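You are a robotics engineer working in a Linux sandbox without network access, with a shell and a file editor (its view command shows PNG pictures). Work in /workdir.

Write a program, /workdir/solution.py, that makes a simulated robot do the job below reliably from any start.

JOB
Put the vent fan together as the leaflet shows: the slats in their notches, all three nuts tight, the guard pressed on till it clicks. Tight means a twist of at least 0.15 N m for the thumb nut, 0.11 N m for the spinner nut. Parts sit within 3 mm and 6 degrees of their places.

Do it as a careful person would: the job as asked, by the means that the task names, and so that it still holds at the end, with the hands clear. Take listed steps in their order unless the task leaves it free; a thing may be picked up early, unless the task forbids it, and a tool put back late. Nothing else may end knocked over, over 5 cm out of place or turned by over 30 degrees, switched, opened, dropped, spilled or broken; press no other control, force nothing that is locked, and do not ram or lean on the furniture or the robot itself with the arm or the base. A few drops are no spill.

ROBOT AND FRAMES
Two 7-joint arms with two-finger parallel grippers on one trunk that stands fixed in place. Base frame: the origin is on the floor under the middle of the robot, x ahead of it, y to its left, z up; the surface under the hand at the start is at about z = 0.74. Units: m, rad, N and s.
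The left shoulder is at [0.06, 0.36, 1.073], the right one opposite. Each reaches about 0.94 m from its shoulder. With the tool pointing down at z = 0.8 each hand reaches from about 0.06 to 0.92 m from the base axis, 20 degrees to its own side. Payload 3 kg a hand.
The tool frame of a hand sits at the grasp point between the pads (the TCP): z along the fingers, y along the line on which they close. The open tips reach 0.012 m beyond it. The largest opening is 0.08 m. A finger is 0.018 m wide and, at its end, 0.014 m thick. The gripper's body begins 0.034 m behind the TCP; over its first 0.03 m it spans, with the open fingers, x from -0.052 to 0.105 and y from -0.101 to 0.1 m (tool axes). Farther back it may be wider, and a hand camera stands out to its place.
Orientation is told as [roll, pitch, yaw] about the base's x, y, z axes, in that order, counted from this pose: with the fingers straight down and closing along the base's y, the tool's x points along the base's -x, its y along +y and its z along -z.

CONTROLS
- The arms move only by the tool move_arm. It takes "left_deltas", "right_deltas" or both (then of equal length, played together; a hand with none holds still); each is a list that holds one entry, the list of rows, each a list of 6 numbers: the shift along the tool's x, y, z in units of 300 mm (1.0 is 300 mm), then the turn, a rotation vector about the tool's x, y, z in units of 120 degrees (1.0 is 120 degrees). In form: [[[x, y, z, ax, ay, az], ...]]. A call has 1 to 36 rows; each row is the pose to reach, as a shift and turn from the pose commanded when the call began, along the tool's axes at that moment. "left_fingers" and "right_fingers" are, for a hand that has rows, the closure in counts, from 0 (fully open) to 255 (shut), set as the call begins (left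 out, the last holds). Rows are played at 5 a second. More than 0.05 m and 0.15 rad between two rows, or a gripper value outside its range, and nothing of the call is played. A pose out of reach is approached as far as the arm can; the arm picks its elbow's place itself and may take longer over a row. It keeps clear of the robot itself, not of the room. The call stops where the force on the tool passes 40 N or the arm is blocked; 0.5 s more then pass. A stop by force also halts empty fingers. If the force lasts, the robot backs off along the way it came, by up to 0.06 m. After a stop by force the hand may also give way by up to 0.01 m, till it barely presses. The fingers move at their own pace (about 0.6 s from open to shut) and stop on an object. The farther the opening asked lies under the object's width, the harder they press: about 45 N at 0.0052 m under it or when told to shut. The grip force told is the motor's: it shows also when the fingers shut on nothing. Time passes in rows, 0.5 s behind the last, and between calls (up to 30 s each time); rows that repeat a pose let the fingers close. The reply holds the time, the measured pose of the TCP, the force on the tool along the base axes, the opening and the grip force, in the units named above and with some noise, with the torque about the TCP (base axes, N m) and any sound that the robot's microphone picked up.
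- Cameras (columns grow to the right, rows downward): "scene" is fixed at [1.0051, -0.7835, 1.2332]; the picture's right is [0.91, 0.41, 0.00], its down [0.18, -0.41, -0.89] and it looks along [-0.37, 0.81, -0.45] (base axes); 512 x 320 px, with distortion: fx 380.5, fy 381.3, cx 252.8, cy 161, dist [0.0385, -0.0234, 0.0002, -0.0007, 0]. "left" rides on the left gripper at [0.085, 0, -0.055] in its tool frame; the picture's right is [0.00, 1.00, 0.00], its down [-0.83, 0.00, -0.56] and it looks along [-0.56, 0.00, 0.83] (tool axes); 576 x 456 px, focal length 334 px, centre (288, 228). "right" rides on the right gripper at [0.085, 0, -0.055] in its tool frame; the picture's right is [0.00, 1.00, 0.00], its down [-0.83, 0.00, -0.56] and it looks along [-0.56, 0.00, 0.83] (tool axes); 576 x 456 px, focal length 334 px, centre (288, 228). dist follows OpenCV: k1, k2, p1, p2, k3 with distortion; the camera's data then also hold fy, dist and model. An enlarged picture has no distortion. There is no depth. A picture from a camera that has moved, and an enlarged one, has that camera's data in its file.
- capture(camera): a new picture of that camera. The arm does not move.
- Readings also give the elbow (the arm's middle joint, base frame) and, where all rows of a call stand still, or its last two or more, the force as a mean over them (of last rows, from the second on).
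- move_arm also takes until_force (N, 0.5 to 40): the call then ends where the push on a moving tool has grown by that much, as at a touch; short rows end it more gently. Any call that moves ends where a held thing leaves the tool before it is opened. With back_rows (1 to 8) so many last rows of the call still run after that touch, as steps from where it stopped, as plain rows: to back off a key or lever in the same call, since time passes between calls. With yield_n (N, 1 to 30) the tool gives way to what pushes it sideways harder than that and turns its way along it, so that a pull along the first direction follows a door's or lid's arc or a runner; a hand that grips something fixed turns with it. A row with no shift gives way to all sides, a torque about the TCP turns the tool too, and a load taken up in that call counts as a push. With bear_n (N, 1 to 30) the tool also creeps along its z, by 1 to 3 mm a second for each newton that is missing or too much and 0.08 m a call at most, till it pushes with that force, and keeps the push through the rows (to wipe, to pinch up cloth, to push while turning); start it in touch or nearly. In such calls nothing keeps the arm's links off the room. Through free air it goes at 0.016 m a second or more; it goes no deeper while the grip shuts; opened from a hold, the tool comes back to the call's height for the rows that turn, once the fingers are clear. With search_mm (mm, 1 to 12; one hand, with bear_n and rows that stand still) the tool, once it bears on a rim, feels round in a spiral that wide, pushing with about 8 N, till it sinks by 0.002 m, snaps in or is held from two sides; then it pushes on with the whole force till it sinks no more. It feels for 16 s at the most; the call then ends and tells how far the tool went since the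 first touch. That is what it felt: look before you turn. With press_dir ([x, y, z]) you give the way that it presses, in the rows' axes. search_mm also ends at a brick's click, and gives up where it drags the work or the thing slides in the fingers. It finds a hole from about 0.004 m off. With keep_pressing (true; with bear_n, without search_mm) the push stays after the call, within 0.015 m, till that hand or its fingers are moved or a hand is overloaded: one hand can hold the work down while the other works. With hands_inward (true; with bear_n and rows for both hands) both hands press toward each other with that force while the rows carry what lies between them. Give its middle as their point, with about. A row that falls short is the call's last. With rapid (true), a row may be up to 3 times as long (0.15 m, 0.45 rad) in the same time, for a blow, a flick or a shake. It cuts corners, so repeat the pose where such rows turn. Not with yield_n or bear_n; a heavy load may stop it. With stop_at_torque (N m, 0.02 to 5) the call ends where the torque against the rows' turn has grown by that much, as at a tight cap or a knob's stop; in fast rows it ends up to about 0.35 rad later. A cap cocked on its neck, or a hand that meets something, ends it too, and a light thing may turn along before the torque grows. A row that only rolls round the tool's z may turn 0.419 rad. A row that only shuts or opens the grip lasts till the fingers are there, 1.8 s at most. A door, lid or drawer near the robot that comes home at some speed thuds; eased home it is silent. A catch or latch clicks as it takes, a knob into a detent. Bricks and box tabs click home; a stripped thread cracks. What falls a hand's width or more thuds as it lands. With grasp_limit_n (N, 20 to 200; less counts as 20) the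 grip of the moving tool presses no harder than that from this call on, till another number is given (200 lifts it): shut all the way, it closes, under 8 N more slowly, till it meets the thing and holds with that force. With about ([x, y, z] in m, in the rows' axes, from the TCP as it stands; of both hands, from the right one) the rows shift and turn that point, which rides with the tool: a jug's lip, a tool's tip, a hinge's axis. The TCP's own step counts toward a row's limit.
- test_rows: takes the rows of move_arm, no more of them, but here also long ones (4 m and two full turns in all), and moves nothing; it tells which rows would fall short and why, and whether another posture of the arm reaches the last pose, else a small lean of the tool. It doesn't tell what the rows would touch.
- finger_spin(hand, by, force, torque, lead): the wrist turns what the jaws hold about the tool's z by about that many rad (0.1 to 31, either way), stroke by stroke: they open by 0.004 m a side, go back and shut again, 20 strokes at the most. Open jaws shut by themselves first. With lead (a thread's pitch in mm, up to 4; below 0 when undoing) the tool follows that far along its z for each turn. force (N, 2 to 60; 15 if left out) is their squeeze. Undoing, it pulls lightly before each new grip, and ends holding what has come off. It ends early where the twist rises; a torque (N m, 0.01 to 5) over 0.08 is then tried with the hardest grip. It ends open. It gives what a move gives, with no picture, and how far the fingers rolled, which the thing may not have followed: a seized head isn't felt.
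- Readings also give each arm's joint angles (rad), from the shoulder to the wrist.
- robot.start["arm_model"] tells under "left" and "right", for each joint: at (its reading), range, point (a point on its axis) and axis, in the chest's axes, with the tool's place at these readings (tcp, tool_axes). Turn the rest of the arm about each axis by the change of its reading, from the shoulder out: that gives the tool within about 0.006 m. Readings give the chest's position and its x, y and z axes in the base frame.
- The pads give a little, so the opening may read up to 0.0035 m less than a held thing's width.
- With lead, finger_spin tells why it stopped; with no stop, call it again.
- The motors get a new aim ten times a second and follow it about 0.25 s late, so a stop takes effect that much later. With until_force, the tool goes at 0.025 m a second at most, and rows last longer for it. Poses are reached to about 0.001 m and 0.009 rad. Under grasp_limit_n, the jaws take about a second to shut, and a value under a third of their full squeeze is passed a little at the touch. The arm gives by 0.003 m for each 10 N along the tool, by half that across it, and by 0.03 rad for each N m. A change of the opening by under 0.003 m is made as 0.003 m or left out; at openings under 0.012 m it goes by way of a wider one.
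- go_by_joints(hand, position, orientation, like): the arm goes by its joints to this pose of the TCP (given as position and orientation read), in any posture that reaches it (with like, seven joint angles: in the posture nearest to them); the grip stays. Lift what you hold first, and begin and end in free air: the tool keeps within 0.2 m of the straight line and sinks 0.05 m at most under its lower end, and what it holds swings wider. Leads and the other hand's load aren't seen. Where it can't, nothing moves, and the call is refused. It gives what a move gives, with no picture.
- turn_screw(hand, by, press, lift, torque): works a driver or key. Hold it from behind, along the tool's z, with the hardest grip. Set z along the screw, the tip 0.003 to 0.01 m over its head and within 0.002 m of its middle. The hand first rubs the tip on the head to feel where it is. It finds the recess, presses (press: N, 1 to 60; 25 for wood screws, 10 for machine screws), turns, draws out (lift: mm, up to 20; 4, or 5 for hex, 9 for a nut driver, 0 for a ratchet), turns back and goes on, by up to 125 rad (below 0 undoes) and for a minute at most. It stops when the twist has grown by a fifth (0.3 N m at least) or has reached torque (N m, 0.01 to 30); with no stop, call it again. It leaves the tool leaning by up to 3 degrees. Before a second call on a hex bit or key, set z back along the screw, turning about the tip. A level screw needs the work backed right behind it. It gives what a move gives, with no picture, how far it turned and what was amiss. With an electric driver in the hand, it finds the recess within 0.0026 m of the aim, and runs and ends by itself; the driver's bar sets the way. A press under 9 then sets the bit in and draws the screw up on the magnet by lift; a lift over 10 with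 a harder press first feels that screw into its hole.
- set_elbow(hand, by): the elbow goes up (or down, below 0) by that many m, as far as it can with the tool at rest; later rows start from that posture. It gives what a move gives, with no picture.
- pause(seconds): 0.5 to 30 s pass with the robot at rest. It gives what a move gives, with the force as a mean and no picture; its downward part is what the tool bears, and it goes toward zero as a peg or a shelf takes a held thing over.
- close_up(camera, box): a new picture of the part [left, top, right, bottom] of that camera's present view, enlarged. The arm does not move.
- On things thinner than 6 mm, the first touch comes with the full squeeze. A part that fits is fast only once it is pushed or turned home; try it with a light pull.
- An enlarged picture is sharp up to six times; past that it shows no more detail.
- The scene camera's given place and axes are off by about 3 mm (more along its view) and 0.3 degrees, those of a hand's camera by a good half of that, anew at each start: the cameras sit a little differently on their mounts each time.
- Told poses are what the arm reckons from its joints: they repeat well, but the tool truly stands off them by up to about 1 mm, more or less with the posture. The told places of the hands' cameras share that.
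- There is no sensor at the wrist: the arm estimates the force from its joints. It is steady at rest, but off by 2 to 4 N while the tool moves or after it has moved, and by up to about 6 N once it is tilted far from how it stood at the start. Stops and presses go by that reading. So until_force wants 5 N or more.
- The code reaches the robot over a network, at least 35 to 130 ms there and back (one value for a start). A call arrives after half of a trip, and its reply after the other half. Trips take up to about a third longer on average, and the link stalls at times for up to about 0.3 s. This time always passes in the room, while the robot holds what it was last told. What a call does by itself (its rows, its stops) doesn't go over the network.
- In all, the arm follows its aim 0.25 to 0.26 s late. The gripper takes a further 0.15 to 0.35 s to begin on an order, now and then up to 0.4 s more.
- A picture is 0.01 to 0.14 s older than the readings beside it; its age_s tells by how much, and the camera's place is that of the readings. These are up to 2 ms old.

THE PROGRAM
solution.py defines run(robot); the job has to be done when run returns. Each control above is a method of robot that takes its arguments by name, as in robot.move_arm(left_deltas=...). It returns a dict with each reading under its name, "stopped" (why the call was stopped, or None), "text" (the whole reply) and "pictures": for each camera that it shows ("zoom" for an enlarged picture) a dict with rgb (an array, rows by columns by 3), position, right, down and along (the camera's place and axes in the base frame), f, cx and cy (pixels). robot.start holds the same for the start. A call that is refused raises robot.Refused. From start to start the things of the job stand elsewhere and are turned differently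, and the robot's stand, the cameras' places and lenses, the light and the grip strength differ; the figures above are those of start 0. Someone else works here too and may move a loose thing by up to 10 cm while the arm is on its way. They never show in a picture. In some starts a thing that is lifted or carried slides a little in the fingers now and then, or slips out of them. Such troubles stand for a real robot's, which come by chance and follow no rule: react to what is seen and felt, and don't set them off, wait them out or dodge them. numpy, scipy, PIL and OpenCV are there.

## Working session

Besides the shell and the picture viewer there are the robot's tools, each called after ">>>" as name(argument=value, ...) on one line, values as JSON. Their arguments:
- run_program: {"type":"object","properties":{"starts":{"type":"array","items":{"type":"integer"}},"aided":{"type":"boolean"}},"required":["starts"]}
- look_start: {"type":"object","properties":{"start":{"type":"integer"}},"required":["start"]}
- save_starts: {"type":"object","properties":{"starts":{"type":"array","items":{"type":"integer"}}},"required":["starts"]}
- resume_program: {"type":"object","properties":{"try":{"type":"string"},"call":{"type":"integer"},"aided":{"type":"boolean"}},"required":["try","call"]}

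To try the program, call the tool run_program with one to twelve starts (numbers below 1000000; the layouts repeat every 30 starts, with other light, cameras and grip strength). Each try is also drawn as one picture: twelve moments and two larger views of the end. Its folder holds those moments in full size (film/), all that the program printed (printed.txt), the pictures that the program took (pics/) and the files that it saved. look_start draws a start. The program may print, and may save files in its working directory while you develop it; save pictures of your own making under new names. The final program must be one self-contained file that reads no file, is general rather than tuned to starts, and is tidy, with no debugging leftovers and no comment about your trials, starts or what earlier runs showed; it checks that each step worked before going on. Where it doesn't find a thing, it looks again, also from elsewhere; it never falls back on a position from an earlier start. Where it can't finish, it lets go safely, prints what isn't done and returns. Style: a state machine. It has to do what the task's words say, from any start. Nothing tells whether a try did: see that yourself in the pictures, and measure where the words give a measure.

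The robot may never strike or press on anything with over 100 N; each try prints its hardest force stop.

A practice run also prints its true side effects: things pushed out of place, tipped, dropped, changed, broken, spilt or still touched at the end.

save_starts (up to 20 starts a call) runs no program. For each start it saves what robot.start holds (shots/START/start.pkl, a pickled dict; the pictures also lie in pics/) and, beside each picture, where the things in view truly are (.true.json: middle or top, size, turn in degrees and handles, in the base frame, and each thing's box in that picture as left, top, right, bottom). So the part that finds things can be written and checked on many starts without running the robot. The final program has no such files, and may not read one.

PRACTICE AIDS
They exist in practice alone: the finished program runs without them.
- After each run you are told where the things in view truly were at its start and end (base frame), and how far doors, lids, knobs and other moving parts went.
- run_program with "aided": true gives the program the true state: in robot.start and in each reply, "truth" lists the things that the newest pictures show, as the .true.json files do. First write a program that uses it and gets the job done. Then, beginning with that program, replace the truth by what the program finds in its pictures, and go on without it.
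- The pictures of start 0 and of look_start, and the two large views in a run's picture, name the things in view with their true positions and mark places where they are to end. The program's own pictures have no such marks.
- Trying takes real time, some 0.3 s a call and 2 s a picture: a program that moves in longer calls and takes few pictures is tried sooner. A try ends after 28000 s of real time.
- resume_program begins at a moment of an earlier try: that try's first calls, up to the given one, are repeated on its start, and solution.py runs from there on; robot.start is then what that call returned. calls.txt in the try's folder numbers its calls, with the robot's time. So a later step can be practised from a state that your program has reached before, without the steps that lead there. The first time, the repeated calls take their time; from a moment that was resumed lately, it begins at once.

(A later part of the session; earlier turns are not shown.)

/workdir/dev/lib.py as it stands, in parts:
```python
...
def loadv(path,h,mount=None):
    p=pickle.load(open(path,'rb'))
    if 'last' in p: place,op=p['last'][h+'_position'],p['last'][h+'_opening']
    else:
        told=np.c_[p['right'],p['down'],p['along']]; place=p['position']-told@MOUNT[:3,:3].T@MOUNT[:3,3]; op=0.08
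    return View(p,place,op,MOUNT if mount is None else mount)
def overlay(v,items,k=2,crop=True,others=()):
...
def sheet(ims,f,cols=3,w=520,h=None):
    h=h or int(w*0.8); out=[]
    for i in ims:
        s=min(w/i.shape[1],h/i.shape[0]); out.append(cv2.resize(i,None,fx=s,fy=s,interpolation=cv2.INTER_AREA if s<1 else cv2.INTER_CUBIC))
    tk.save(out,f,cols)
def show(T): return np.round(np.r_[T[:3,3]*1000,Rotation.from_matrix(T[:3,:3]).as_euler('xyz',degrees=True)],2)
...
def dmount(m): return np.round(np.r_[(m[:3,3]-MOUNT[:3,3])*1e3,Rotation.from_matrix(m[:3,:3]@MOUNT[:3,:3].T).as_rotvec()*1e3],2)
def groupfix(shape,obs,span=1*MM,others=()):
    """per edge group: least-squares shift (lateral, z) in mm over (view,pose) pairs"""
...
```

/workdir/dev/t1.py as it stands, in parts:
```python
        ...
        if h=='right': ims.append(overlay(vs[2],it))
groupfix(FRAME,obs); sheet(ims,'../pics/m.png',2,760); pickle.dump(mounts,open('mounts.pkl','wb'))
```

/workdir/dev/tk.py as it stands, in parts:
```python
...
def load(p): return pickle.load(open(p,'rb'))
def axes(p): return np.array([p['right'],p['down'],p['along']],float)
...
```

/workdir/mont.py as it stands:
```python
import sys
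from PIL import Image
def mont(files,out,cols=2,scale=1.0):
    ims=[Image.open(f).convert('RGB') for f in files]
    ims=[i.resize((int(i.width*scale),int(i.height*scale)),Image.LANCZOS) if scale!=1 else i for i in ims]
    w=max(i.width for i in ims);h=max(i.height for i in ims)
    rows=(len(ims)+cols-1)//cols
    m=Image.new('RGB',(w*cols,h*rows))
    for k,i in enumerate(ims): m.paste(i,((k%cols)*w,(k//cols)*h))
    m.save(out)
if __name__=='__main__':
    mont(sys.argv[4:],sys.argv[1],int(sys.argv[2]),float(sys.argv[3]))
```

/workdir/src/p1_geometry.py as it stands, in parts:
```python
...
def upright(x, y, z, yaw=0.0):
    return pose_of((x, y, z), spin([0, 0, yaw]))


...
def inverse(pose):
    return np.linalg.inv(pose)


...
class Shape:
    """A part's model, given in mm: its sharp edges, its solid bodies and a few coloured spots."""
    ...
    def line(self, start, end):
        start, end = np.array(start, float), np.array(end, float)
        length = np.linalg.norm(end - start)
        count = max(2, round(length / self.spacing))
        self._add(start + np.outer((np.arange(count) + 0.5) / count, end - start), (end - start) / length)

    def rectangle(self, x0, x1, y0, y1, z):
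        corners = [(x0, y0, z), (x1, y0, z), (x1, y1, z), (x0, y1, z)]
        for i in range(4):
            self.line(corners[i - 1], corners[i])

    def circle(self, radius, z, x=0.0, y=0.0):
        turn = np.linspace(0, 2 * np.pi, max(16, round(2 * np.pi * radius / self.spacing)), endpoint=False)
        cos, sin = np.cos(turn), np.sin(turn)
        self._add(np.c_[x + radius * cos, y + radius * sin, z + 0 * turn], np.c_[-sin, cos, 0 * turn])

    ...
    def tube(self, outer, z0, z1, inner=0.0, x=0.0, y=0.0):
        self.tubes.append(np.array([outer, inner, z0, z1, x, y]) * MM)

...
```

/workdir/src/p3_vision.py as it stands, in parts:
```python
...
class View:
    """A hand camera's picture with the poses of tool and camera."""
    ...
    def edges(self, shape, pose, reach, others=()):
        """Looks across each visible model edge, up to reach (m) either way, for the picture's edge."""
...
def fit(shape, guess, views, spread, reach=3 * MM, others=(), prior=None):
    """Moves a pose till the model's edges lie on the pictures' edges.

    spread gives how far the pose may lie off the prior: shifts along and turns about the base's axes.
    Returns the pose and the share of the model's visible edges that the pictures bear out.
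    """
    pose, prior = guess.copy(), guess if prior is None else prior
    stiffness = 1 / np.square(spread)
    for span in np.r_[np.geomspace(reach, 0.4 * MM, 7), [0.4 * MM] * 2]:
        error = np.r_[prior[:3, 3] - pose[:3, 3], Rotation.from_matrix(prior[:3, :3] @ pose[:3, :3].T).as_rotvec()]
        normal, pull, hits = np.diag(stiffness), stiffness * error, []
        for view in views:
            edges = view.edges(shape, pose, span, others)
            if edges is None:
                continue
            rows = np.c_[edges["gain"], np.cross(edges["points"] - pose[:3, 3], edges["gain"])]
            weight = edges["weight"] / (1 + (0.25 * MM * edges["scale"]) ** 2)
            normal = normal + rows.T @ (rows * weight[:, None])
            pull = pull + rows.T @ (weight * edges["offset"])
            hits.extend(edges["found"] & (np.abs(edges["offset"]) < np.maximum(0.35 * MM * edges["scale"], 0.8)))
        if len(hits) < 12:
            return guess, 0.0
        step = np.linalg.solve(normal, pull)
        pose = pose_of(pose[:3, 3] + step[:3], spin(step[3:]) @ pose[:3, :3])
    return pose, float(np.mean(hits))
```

View /workdir/pics/m.png

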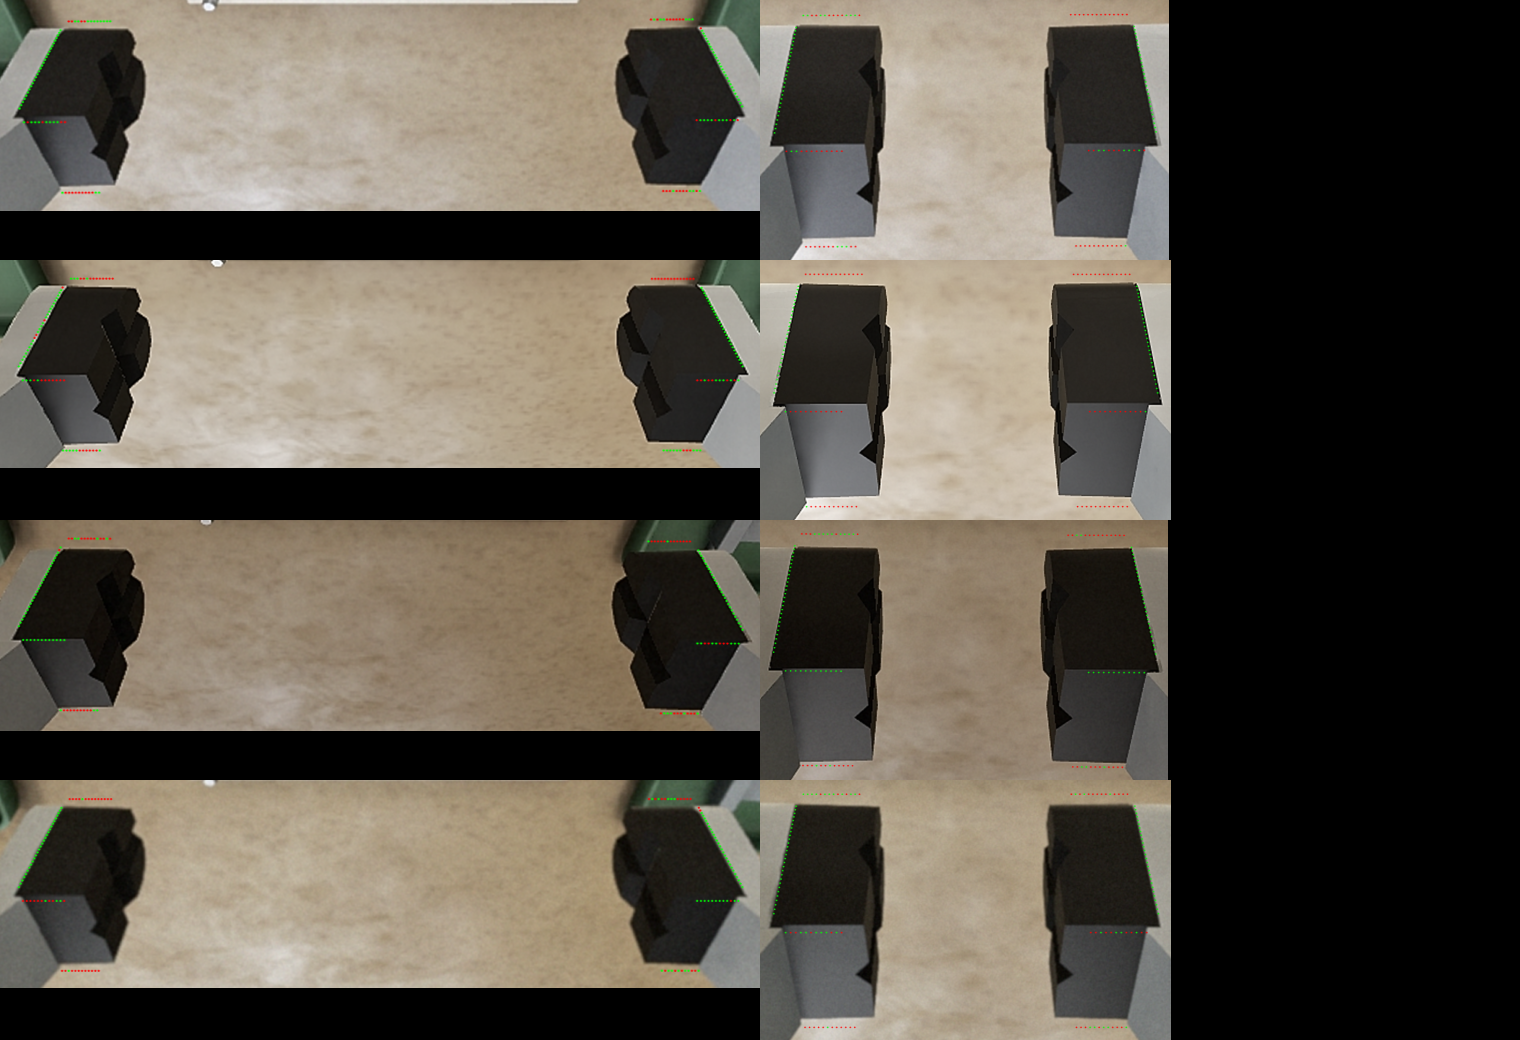

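```bash
cd /workdir/dev; cat > t2.py <<'EOF'
from lib import *
np.set_printoptions(suppress=True,linewidth=200)
mounts=pickle.load(open('mounts.pkl','rb'))
def pads(w,zA,zB,yC,zD,x=8.8):
    s=Shape(.5)
    for side in(-1,1):
        p=w/MM/2
        s.line((x,side*(p+2),zA),(x,side*(p+8),zA))
        s.line((x,side*(p+2),zB),(x,side*(p+7),zB))
        s.line((x,side*(p+yC),-5),(x,side*(p+yC),7))
        s.line((-x,side*(p+2),zD),(-x,side*(p+7),zD))
    return s
def calib(v,sh):
    v.fingers=Shape(1)
    T,q=fit(sh,v.tool,[v],(2*MM,)*3+(2.5e-3,)*3,4*MM)
    return inverse(T)@v.camera,q,T
P=[8.4,-6.1,9.2,-6.0]
vs=[]
for d in sorted(glob.glob('../shots/*/start.pkl')):
    st=pickle.load(open(d,'rb'))
    for h in('left','right'): vs.append(View(st['pictures'][h],st[h+'_position'],.08,MOUNT))
for it in range(3):
    sh=pads(.08,*P); R=[];res=[]
    for v in vs:
        m,q,T=calib(v,sh); e=v.edges(sh,T,.6*MM); g=sh.groups[e['keep']]
        sgn=np.sign((e['gain']@v.tool[:3,:3])[:,2]); 
        dz=e['offset']/((e['gain']@v.tool[:3,:3])[:,2])*1e3
        res.append([np.median(dz[(g%4==k)&e['found']]) for k in(0,1,3)]); R.append(np.r_[dmount(m),q])
    R=np.array(R);res=np.array(res);print(P,'mean',R.mean(0).round(2),'sd',R.std(0).round(2),'res',np.nanmedian(res,0).round(2),np.nanstd(res,0).round(2),np.sort(R[:,6])[:8].round(2))
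    r=np.nanmedian(res,0); P[0]+=r[0];P[1]+=r[1];P[3]+=r[2];P=list(np.round(P,2))
tip=lambda m:(m@inverse(MOUNT))[:3,3]
for (s,h),m in mounts.items():
    out=[]
    for w in(80,40,20):
        v=loadv(f'../runs/017_start{s}/{h}_fing{w}.pkl',h); mm,q,T=calib(v,pads(w*MM,*P)); out.append(np.r_[(tip(mm)-tip(m))*1e3,q].round(2))
    st=pickle.load(open(f'../shots/{s}/start.pkl','rb')); mm,q,T=calib(View(st['pictures'][h],st[h+'_position'],.08,MOUNT),sh)
    print(s,h,*out,np.r_[(tip(mm)-tip(m))*1e3,q].round(2),dmount(mm)[3:],dmount(m)[3:])
EOF
python t2.py 2>&1 | grep -v Warn
```

```text
[8.4, -6.1, 9.2, -6.0] mean [-0.16  0.04 -0.39 -0.28  0.39  0.16  0.94] sd [1.41 0.92 1.36 1.07 0.29 0.66 0.06] res [ 0.35 -0.02 -0.13] [0.1  0.05 0.07] [0.78 0.79 0.81 0.84 0.84 0.84 0.84 0.84]
[np.float64(8.75), np.float64(-6.12), np.float64(9.2), np.float64(-6.13)] mean [-0.11  0.03 -0.37 -0.34  0.1   0.09  0.99] sd [1.42 0.92 1.35 1.21 0.37 0.81 0.04] res [ 0.02 -0.   -0.01] [0.06 0.05 0.05] [0.65 0.89 0.94 0.97 0.98 0.98 0.99 0.99]
[np.float64(8.77), np.float64(-6.12), np.float64(9.2), np.float64(-6.14)] mean [-0.11  0.03 -0.37 -0.34  0.07  0.09  0.99] sd [1.42 0.92 1.35 1.19 0.36 0.79 0.04] res [ 0.  0. -0.] [0.06 0.05 0.05] [0.65 0.89 0.89 0.97 0.99 0.99 0.99 0.99]
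0 left [-0.24  0.1  -1.88  1.  ] [-0.51  0.14 -1.71  1.  ] [-0.8   0.14 -1.52  1.  ] [-0.2  0.1 -1.9  1. ] [-1.05 -0.34  0.45] [-1.02 -2.56  3.3 ]
0 right [-0.19 -0.18 -0.14  1.  ] [-0.43 -0.2   0.01  1.  ] [-0.72 -0.19  0.2   1.  ] [-0.18 -0.16 -0.17  1.  ] [-1.58 -0.29  0.73] [-1.67  0.23 -2.51]
10 left [-0.3   0.02  0.93  1.  ] [-0.51  0.09  1.07  1.  ] [-0.83  0.09  1.27  1.  ] [-0.25  0.04  0.92  0.99] [ 2.56  0.2  -1.36] [ 4.29  4.44 -1.88]
10 right [-0.18  0.11  0.88  1.  ] [-0.46  0.12  1.01  1.  ] [-0.66  0.13  1.14  1.  ] [-0.14  0.15  0.81  1.  ] [ 0.23  0.46 -0.17] [0.12 3.67 0.46]
3 left [-0.68  0.3  -0.19  1.  ] [-0.97  0.25 -0.01  1.  ] [-1.23  0.23  0.16  1.  ] [-0.71  0.27 -0.16  1.  ] [ 1.48 -0.04 -1.27] [-0.33 -0.87 -2.55]
3 right [-0.37 -0.28  1.02  1.  ] [-0.65 -0.24  1.18  1.  ] [-0.92 -0.22  1.35  1.  ] [-0.35 -0.26  1.06  1.  ] [-0.13 -0.07 -0.36] [1.61 0.84 1.68]
5 left [-0.39  0.13 -0.9   0.99] [-0.65  0.09 -0.72  1.  ] [-0.86  0.08 -0.59  1.  ] [-0.3   0.12 -0.93  1.  ] [-1.36 -0.46  0.84] [-3.46 -3.26  0.63]
5 right [-0.42 -0.19  0.07  1.  ] [-0.68 -0.19  0.21  1.  ] [-0.94 -0.19  0.38  1.  ] [-0.42 -0.17  0.05  1.  ] [-0.56  0.01  0.17] [-0.15  1.76  1.64]
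```

```bash
cd /workdir/runs; python ../mont.py ../pics/m.png 3 0.9 003_start0/sl_az.png 003_start0/sl_bz.png 003_start0/sl_cz.png 005_start0/s_held.png 005_start0/s_over1.png 005_start0/s_done.png; python ../mont.py ../pics/m2.png 4 0.68 003_start0/wh_az.png 003_start0/wh_bz.png 012_start0/w_held.png 012_start0/w_over.png 004_start0/n1.png 004_start0/n2.png 007_start0/n_heldz.png 012_start0/sp_heldz.png 003_start0/hoz_a.png 003_start0/hozz_b.png 005_start0/h_held.png 007_start0/n_over.png
```

```text
(no output)
```

View /workdir/pics/m.png

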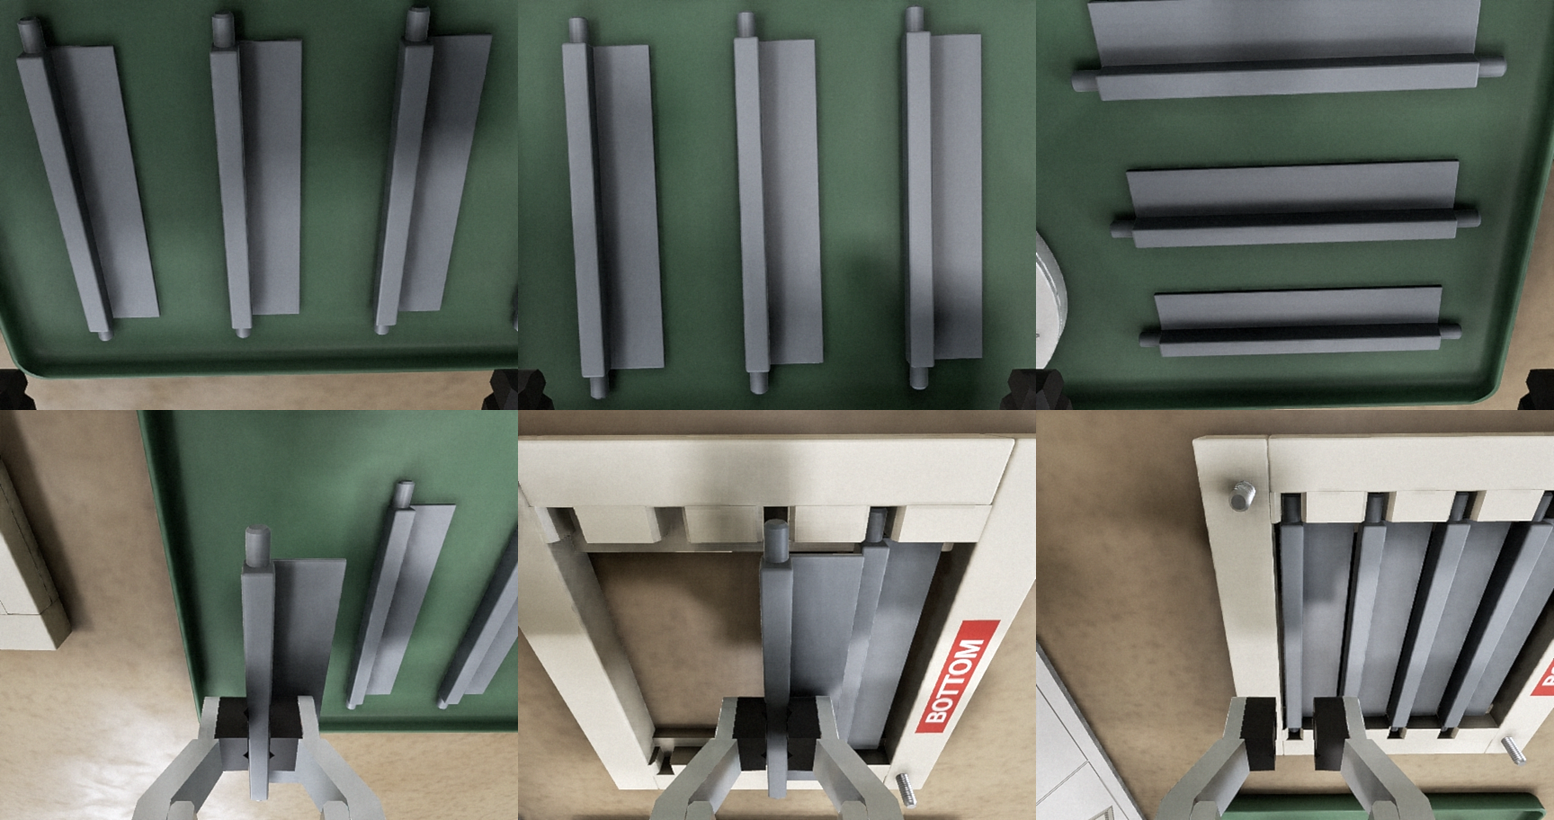

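View /workdir/pics/m2.png

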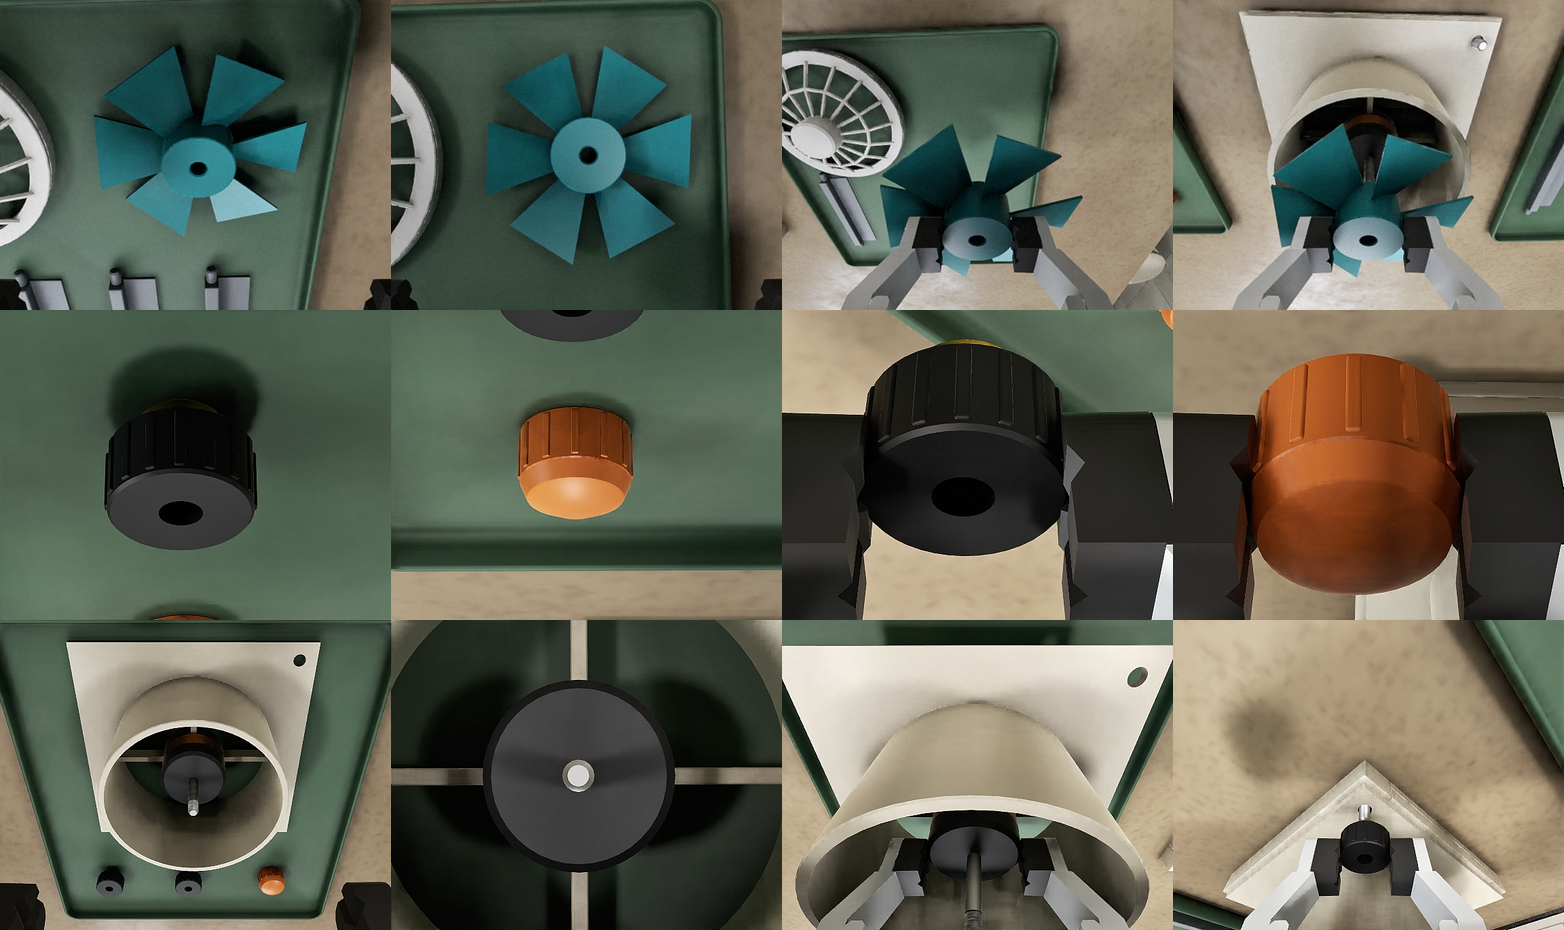

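```bash
cd /workdir/src; cat > p2_shapes.py <<'EOF'


# ---------------------------------------------------------------- the parts
# Each part's origin is the middle of its underside.

NOTCHES = (32, 4, -24, -52)
STUD = 66


def finger_shape(opening):
    """The fingers in the tool's axes."""
    shape = Shape(0.5)
    for side in (-1, 1):
        pad = side * opening / MM / 2
        shape.box(-9, 9, pad, pad + side * 14, -6, 9)
        shape.box(-10.5, 10.5, pad + side * 8, pad + side * 22, -14, -4)
        shape.box(-11, 11, pad + side * 10, pad + side * 28, -40, -14)
    return shape


def pad_shape():
    """The edges of the fully open fingers' pads, in the tool's axes."""
    shape = Shape(0.5)
    for side in (-1, 1):
        for x, z in ((8.8, 8.77), (8.8, -6.12), (-8.8, -6.14)):
            shape.line((x, side * 42, z), (x, side * 47.5, z))
        shape.line((8.8, side * 49.44, -5), (8.8, side * 49.44, 7))
    return shape


def frame_shape():
    """x points to the label."""
    shape = Shape(2.0)
    shape.rectangle(-80, 80, -80, 80, 16)
    shape.rectangle(63.7, 75.5, -30, 30, 16.35)
    for side in (-1, 1):
        shape.line((side * 58.5, -54, 16), (side * 58.5, 54, 16))
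        for x in NOTCHES:
            shape.line((x + 6, side * 56, 16), (x + 22, side * 56, 16))
            shape.line((x - 3, side * 65.3, 16), (x + 3, side * 65.3, 16))
        shape.box(side * 58.5, side * 80, -80, 80, 0, 16)
        shape.box(-80, 80, side * 65.5, side * 80, 0, 16)
        shape.tube(2.5, 16, 30, x=side * STUD, y=-side * STUD)
    return shape


def slat_shape():
    """x runs along the ridge, y to the flap's free edge."""
    shape = Shape(1.5)
    shape.rectangle(-55, 55, -3.8, 3.8, 9.5)
    shape.line((-55, 22, 1.5), (55, 22, 1.5))
    for side in (-1, 1):
        shape.line((side * 55, 6, 1.5), (side * 55, 22, 1.5))
    shape.box(-55, 55, -4, 4, 0, 9.5)
    shape.box(-55, 55, 0, 22, 0, 1.5)
    shape.box(-64, 64, -2.7, 2.7, 2, 7)
    return shape


def housing_shape():
    shape = Shape(2.0)
    shape.circle(55.5, 66)
    shape.circle(52, 66)
    shape.circle(19.5, 40)
    shape.circle(2.2, 72)
    shape.rectangle(-77, 77, -77, 77, 4)
    for side in (-1, 1):
        shape.circle(3.75, 4, x=side * STUD, y=-side * STUD)
    shape.box(-77, 77, -77, 77, 0, 4)
    shape.tube(55.5, 0, 66, inner=52)
    shape.tube(21, 0, 39)
    shape.tube(3, 0, 71)
    return shape


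def nut_shape():
    shape = Shape(1.0)
    shape.circle(10.5, 17)
    shape.circle(3.2, 17)
    shape.circle(11, 5)
    shape.tube(11, 5, 16.5)
    return shape


def wheel_shape():
    shape = Shape(1.5)
    shape.circle(15, 22)
    shape.circle(3.5, 22)
    shape.tube(15, 0, 22)
    return shape


def spinner_shape():
    shape = Shape(1.0)
    shape.circle(9.5, 17)
    shape.circle(11, 13)
    shape.circle(11, 0)
    shape.tube(11, 0, 13)
    shape.tube(9.5, 0, 17)
    return shape


def guard_shape():
    shape = Shape(2.0)
    shape.circle(60, 12)
    shape.circle(50, 12)
    shape.circle(15, 42)
    shape.circle(60, 0)
    shape.tube(60, 0, 12, inner=56)
    shape.tube(15, 28, 42)
    return shape


PADS, FRAME, SLAT, HOUSING = pad_shape(), frame_shape(), slat_shape(), housing_shape()
NUT, WHEEL, SPINNER, GUARD = nut_shape(), wheel_shape(), spinner_shape(), guard_shape()
EOF
cd ../dev; cat >> lib.py <<'EOF'
np.set_printoptions(suppress=True,linewidth=200)
def calib(v):
    f=v.fingers; v.fingers=Shape(1); T,q=fit(PADS,v.tool,[v],(2*MM,)*3+(2.5e-3,)*3,4*MM); v.fingers=f
    return inverse(T)@v.camera,q
def startmount(s,h):
    st=pickle.load(open(f'/workdir/shots/{s}/start.pkl','rb')); return calib(View(st['pictures'][h],st[h+'_position'],.08,MOUNT))[0]
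FLAT=(.01,.01,.001,1e-6,1e-6,.1); ROUND=(.01,.01,.001,1e-6,1e-6,1e-6)
EOF
cat > t3.py <<'EOF'
from lib import *
M={h:startmount(0,h) for h in('left','right')}
for w in(80,20):
    v=loadv(f'../runs/017_start0/left_fing{w}.pkl','left'); import copy
    P0=PADS; PADS2=copy.deepcopy(PADS); PADS2.points[:,1]-=np.sign(PADS2.points[:,1])*(80-w)/2*MM; v.fingers=Shape(1)
    print(w,show(inverse(v.tool)@fit(PADS2,v.tool,[v],(2*MM,)*3+(2.5e-3,)*3,4*MM)[0]))
V=lambda n,h:loadv('../runs/'+n+'.pkl',h,M[h])
sets=[('slat',SLAT,upright(.710,.229-.009,.744,2*DEG),[V('003_start0/'+n,'left') for n in('sl_az','sl_bz','sl_cz','sl_a','sl_b','sl_c')],FLAT),
('housing',HOUSING,upright(.592,-.295,.744,0),[V('003_start0/'+n,'right') for n in('ho_a','ho_b','hoz_a','hoz_b','hozz_a','hozz_b')],FLAT),
('nut',NUT,upright(.725,-.300,.744),[V(n,'right') for n in('004_start0/n1','004_start0/nuts','003_start0/hoz_a','003_start0/hoz_b')],ROUND),
('spinner',SPINNER,upright(.725,-.225,.744),[V(n,'right') for n in('004_start0/n2','004_start0/nuts','003_start0/hoz_a','003_start0/hoz_b')],ROUND),
('wheel',WHEEL,upright(.559,.321,.744),[V('003_start0/'+n,'left') for n in('wh_az','wh_bz','wh_a','wh_b')]+[V('004_start0/w1','left')],ROUND),
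('guard',GUARD,upright(.563,.193,.744),[V(n,'left') for n in('003_start0/gu_b','003_start0/gu_bz','004_start0/g1','015_start0/g_a','015_start0/g_b')],ROUND)]
ims=[]
for name,sh,T,vs,sp in sets:
    if len(sys.argv)>1 and name not in sys.argv: continue
    sp=list(sp); sp[2]=1e-6
    T,q=fit(sh,T,vs,sp,4*MM); print(name,show(T),round(q,2)); groupfix(sh,[(v,T) for v in vs],1.5*MM)
    ims+=[overlay(v,[(sh,T)],3) for v in (vs[:2] if len(sys.argv)==1 else vs)]
sheet(ims,'../pics/m.png',4,390,390)
EOF
python t3.py
```

```text
80 [-1.25 -0.04  2.35  0.05  0.01 -0.03]
20 [-1.13 -0.08  2.27  0.03  0.03 -0.02]
slat [710.4  221.71 744.     0.    -0.     1.86] 0.92
g0 p0=[-55.    3.    9.5] out=[-1.  0.  0.] n=30 found=1.00 w=0.76 lat,z=[ 0.11 -0.97] latonly=0.04
g1 p0=[-54.2  -3.8   9.5] out=[ 0. -1.  0.] n=438 found=1.00 w=0.87 lat,z=[ 0.23 -0.57] latonly=0.10
g2 p0=[55.  -3.   9.5] out=[1. 0. 0.] n=30 found=1.00 w=0.78 lat,z=[ 0.24 -0.91] latonly=-0.12
g3 p0=[54.2  3.8  9.5] out=[ 0.  1. -0.] n=438 found=1.00 w=0.85 lat,z=[-0.18 -0.23] latonly=-0.12
g4 p0=[-54.2  22.    1.5] out=[ 0. -1.  0.] n=438 found=1.00 w=0.84 lat,z=[-0.26  0.27] latonly=-0.21
g5 p0=[-55.    6.7   1.5] out=[1. 0. 0.] n=66 found=1.00 w=0.89 lat,z=[-0.14 -0.23] latonly=-0.13
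g6 p0=[55.   6.7  1.5] out=[1. 0. 0.] n=66 found=1.00 w=0.89 lat,z=[ 0.34 -0.34] latonly=0.19
housing [ 593.05 -294.92  744.     -0.      0.     -0.04] 0.83
g0 p0=[55.5  0.  66. ] out=[ 1.  0. -0.] n=720 found=0.97 w=0.77 lat,z=[ 0.02 -0.26] latonly=0.03
g1 p0=[52.  0. 66.] out=[ 1.  0. -0.] n=690 found=1.00 w=0.90 lat,z=[0.02 0.26] latonly=-0.01
g2 p0=[19.5  0.  40. ] out=[ 1.  0. -0.] n=357 found=1.00 w=0.62 lat,z=[-0.41  0.66] latonly=-0.35
g3 p0=[ 2.2  0.  72. ] out=[ 1.  0. -0.] n=96 found=1.00 w=0.79 lat,z=[-0.18  0.36] latonly=-0.17
g4 p0=[-77.  76.   4.] out=[-1.  0.  0.] n=308 found=1.00 w=0.73 lat,z=[0.29 0.32] latonly=0.26
g5 p0=[-76. -77.   4.] out=[ 0. -1.  0.] n=308 found=1.00 w=0.68 lat,z=[-0.34  2.35] latonly=0.36
g6 p0=[ 77. -76.   4.] out=[1. 0. 0.] n=168 found=1.00 w=0.86 lat,z=[0.01 0.65] latonly=0.19
g7 p0=[76. 77.  4.] out=[ 0.  1. -0.] n=308 found=1.00 w=0.79 lat,z=[ 0.76 -1.65] latonly=0.27
g8 p0=[-62.2  66.    4. ] out=[ 1.  0. -0.] n=64 found=1.00 w=0.89 lat,z=[-0.03  0.28] latonly=-0.03
g9 p0=[ 69.8 -66.    4. ] out=[ 1.  0. -0.] n=32 found=1.00 w=0.96 lat,z=[-0.04  0.37] latonly=-0.03
nut [ 725.97 -299.2   744.      0.     -0.     -0.  ] 0.53
g0 p0=[10.5  0.  17. ] out=[ 1.  0. -0.] n=198 found=0.96 w=0.51 lat,z=[0.61 0.3 ] latonly=0.53
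g1 p0=[ 3.2  0.  17. ] out=[ 1.  0. -0.] n=60 found=1.00 w=0.69 lat,z=[0.23 0.34] latonly=0.17
g2 p0=[11.  0.  5.] out=[ 1.  0. -0.] n=111 found=1.00 w=0.59 lat,z=[0.02 0.15] latonly=-0.07
spinner [ 725.72 -225.74  744.      0.     -0.     -0.  ] 0.52
g0 p0=[ 9.5  0.  17. ] out=[ 1.  0. -0.] n=180 found=1.00 w=0.70 lat,z=[ 0.43 -0.22] latonly=0.38
g1 p0=[11.  0. 13.] out=[ 1.  0. -0.] n=138 found=0.99 w=0.45 lat,z=[ 0.59 -0.16] latonly=0.66
g2 p0=[11.  0.  0.] out=[ 1.  0. -0.] n=111 found=1.00 w=0.42 lat,z=[-0.1   0.92] latonly=-0.54
wheel [558.85 322.54 744.    -0.    -0.     0.  ] 0.41
g0 p0=[15.  0. 22.] out=[ 1.  0. -0.] n=315 found=0.94 w=0.45 lat,z=[0.33 0.1 ] latonly=0.33
g1 p0=[ 3.5  0.  22. ] out=[ 1.  0. -0.] n=80 found=1.00 w=0.72 lat,z=[-0.04 -0.23] latonly=-0.03
guard [562.76 194.3  744.     0.     0.     0.  ] 0.53
g0 p0=[60.  0. 12.] out=[ 1.  0. -0.] n=923 found=0.96 w=0.76 lat,z=[ 0.02 -0.45] latonly=-0.08
g1 p0=[50.  0. 12.] out=[ 1.  0. -0.] n=757 found=0.99 w=0.47 lat,z=[ 0.49 -0.22] latonly=0.44
g2 p0=[15.  0. 42.] out=[ 1.  0. -0.] n=235 found=0.98 w=0.34 lat,z=[0.37 0.07] latonly=0.38
g3 p0=[60.  0.  0.] out=[ 1.  0. -0.] n=192 found=0.95 w=0.57 lat,z=[-0.08  0.13] latonly=-0.13
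```

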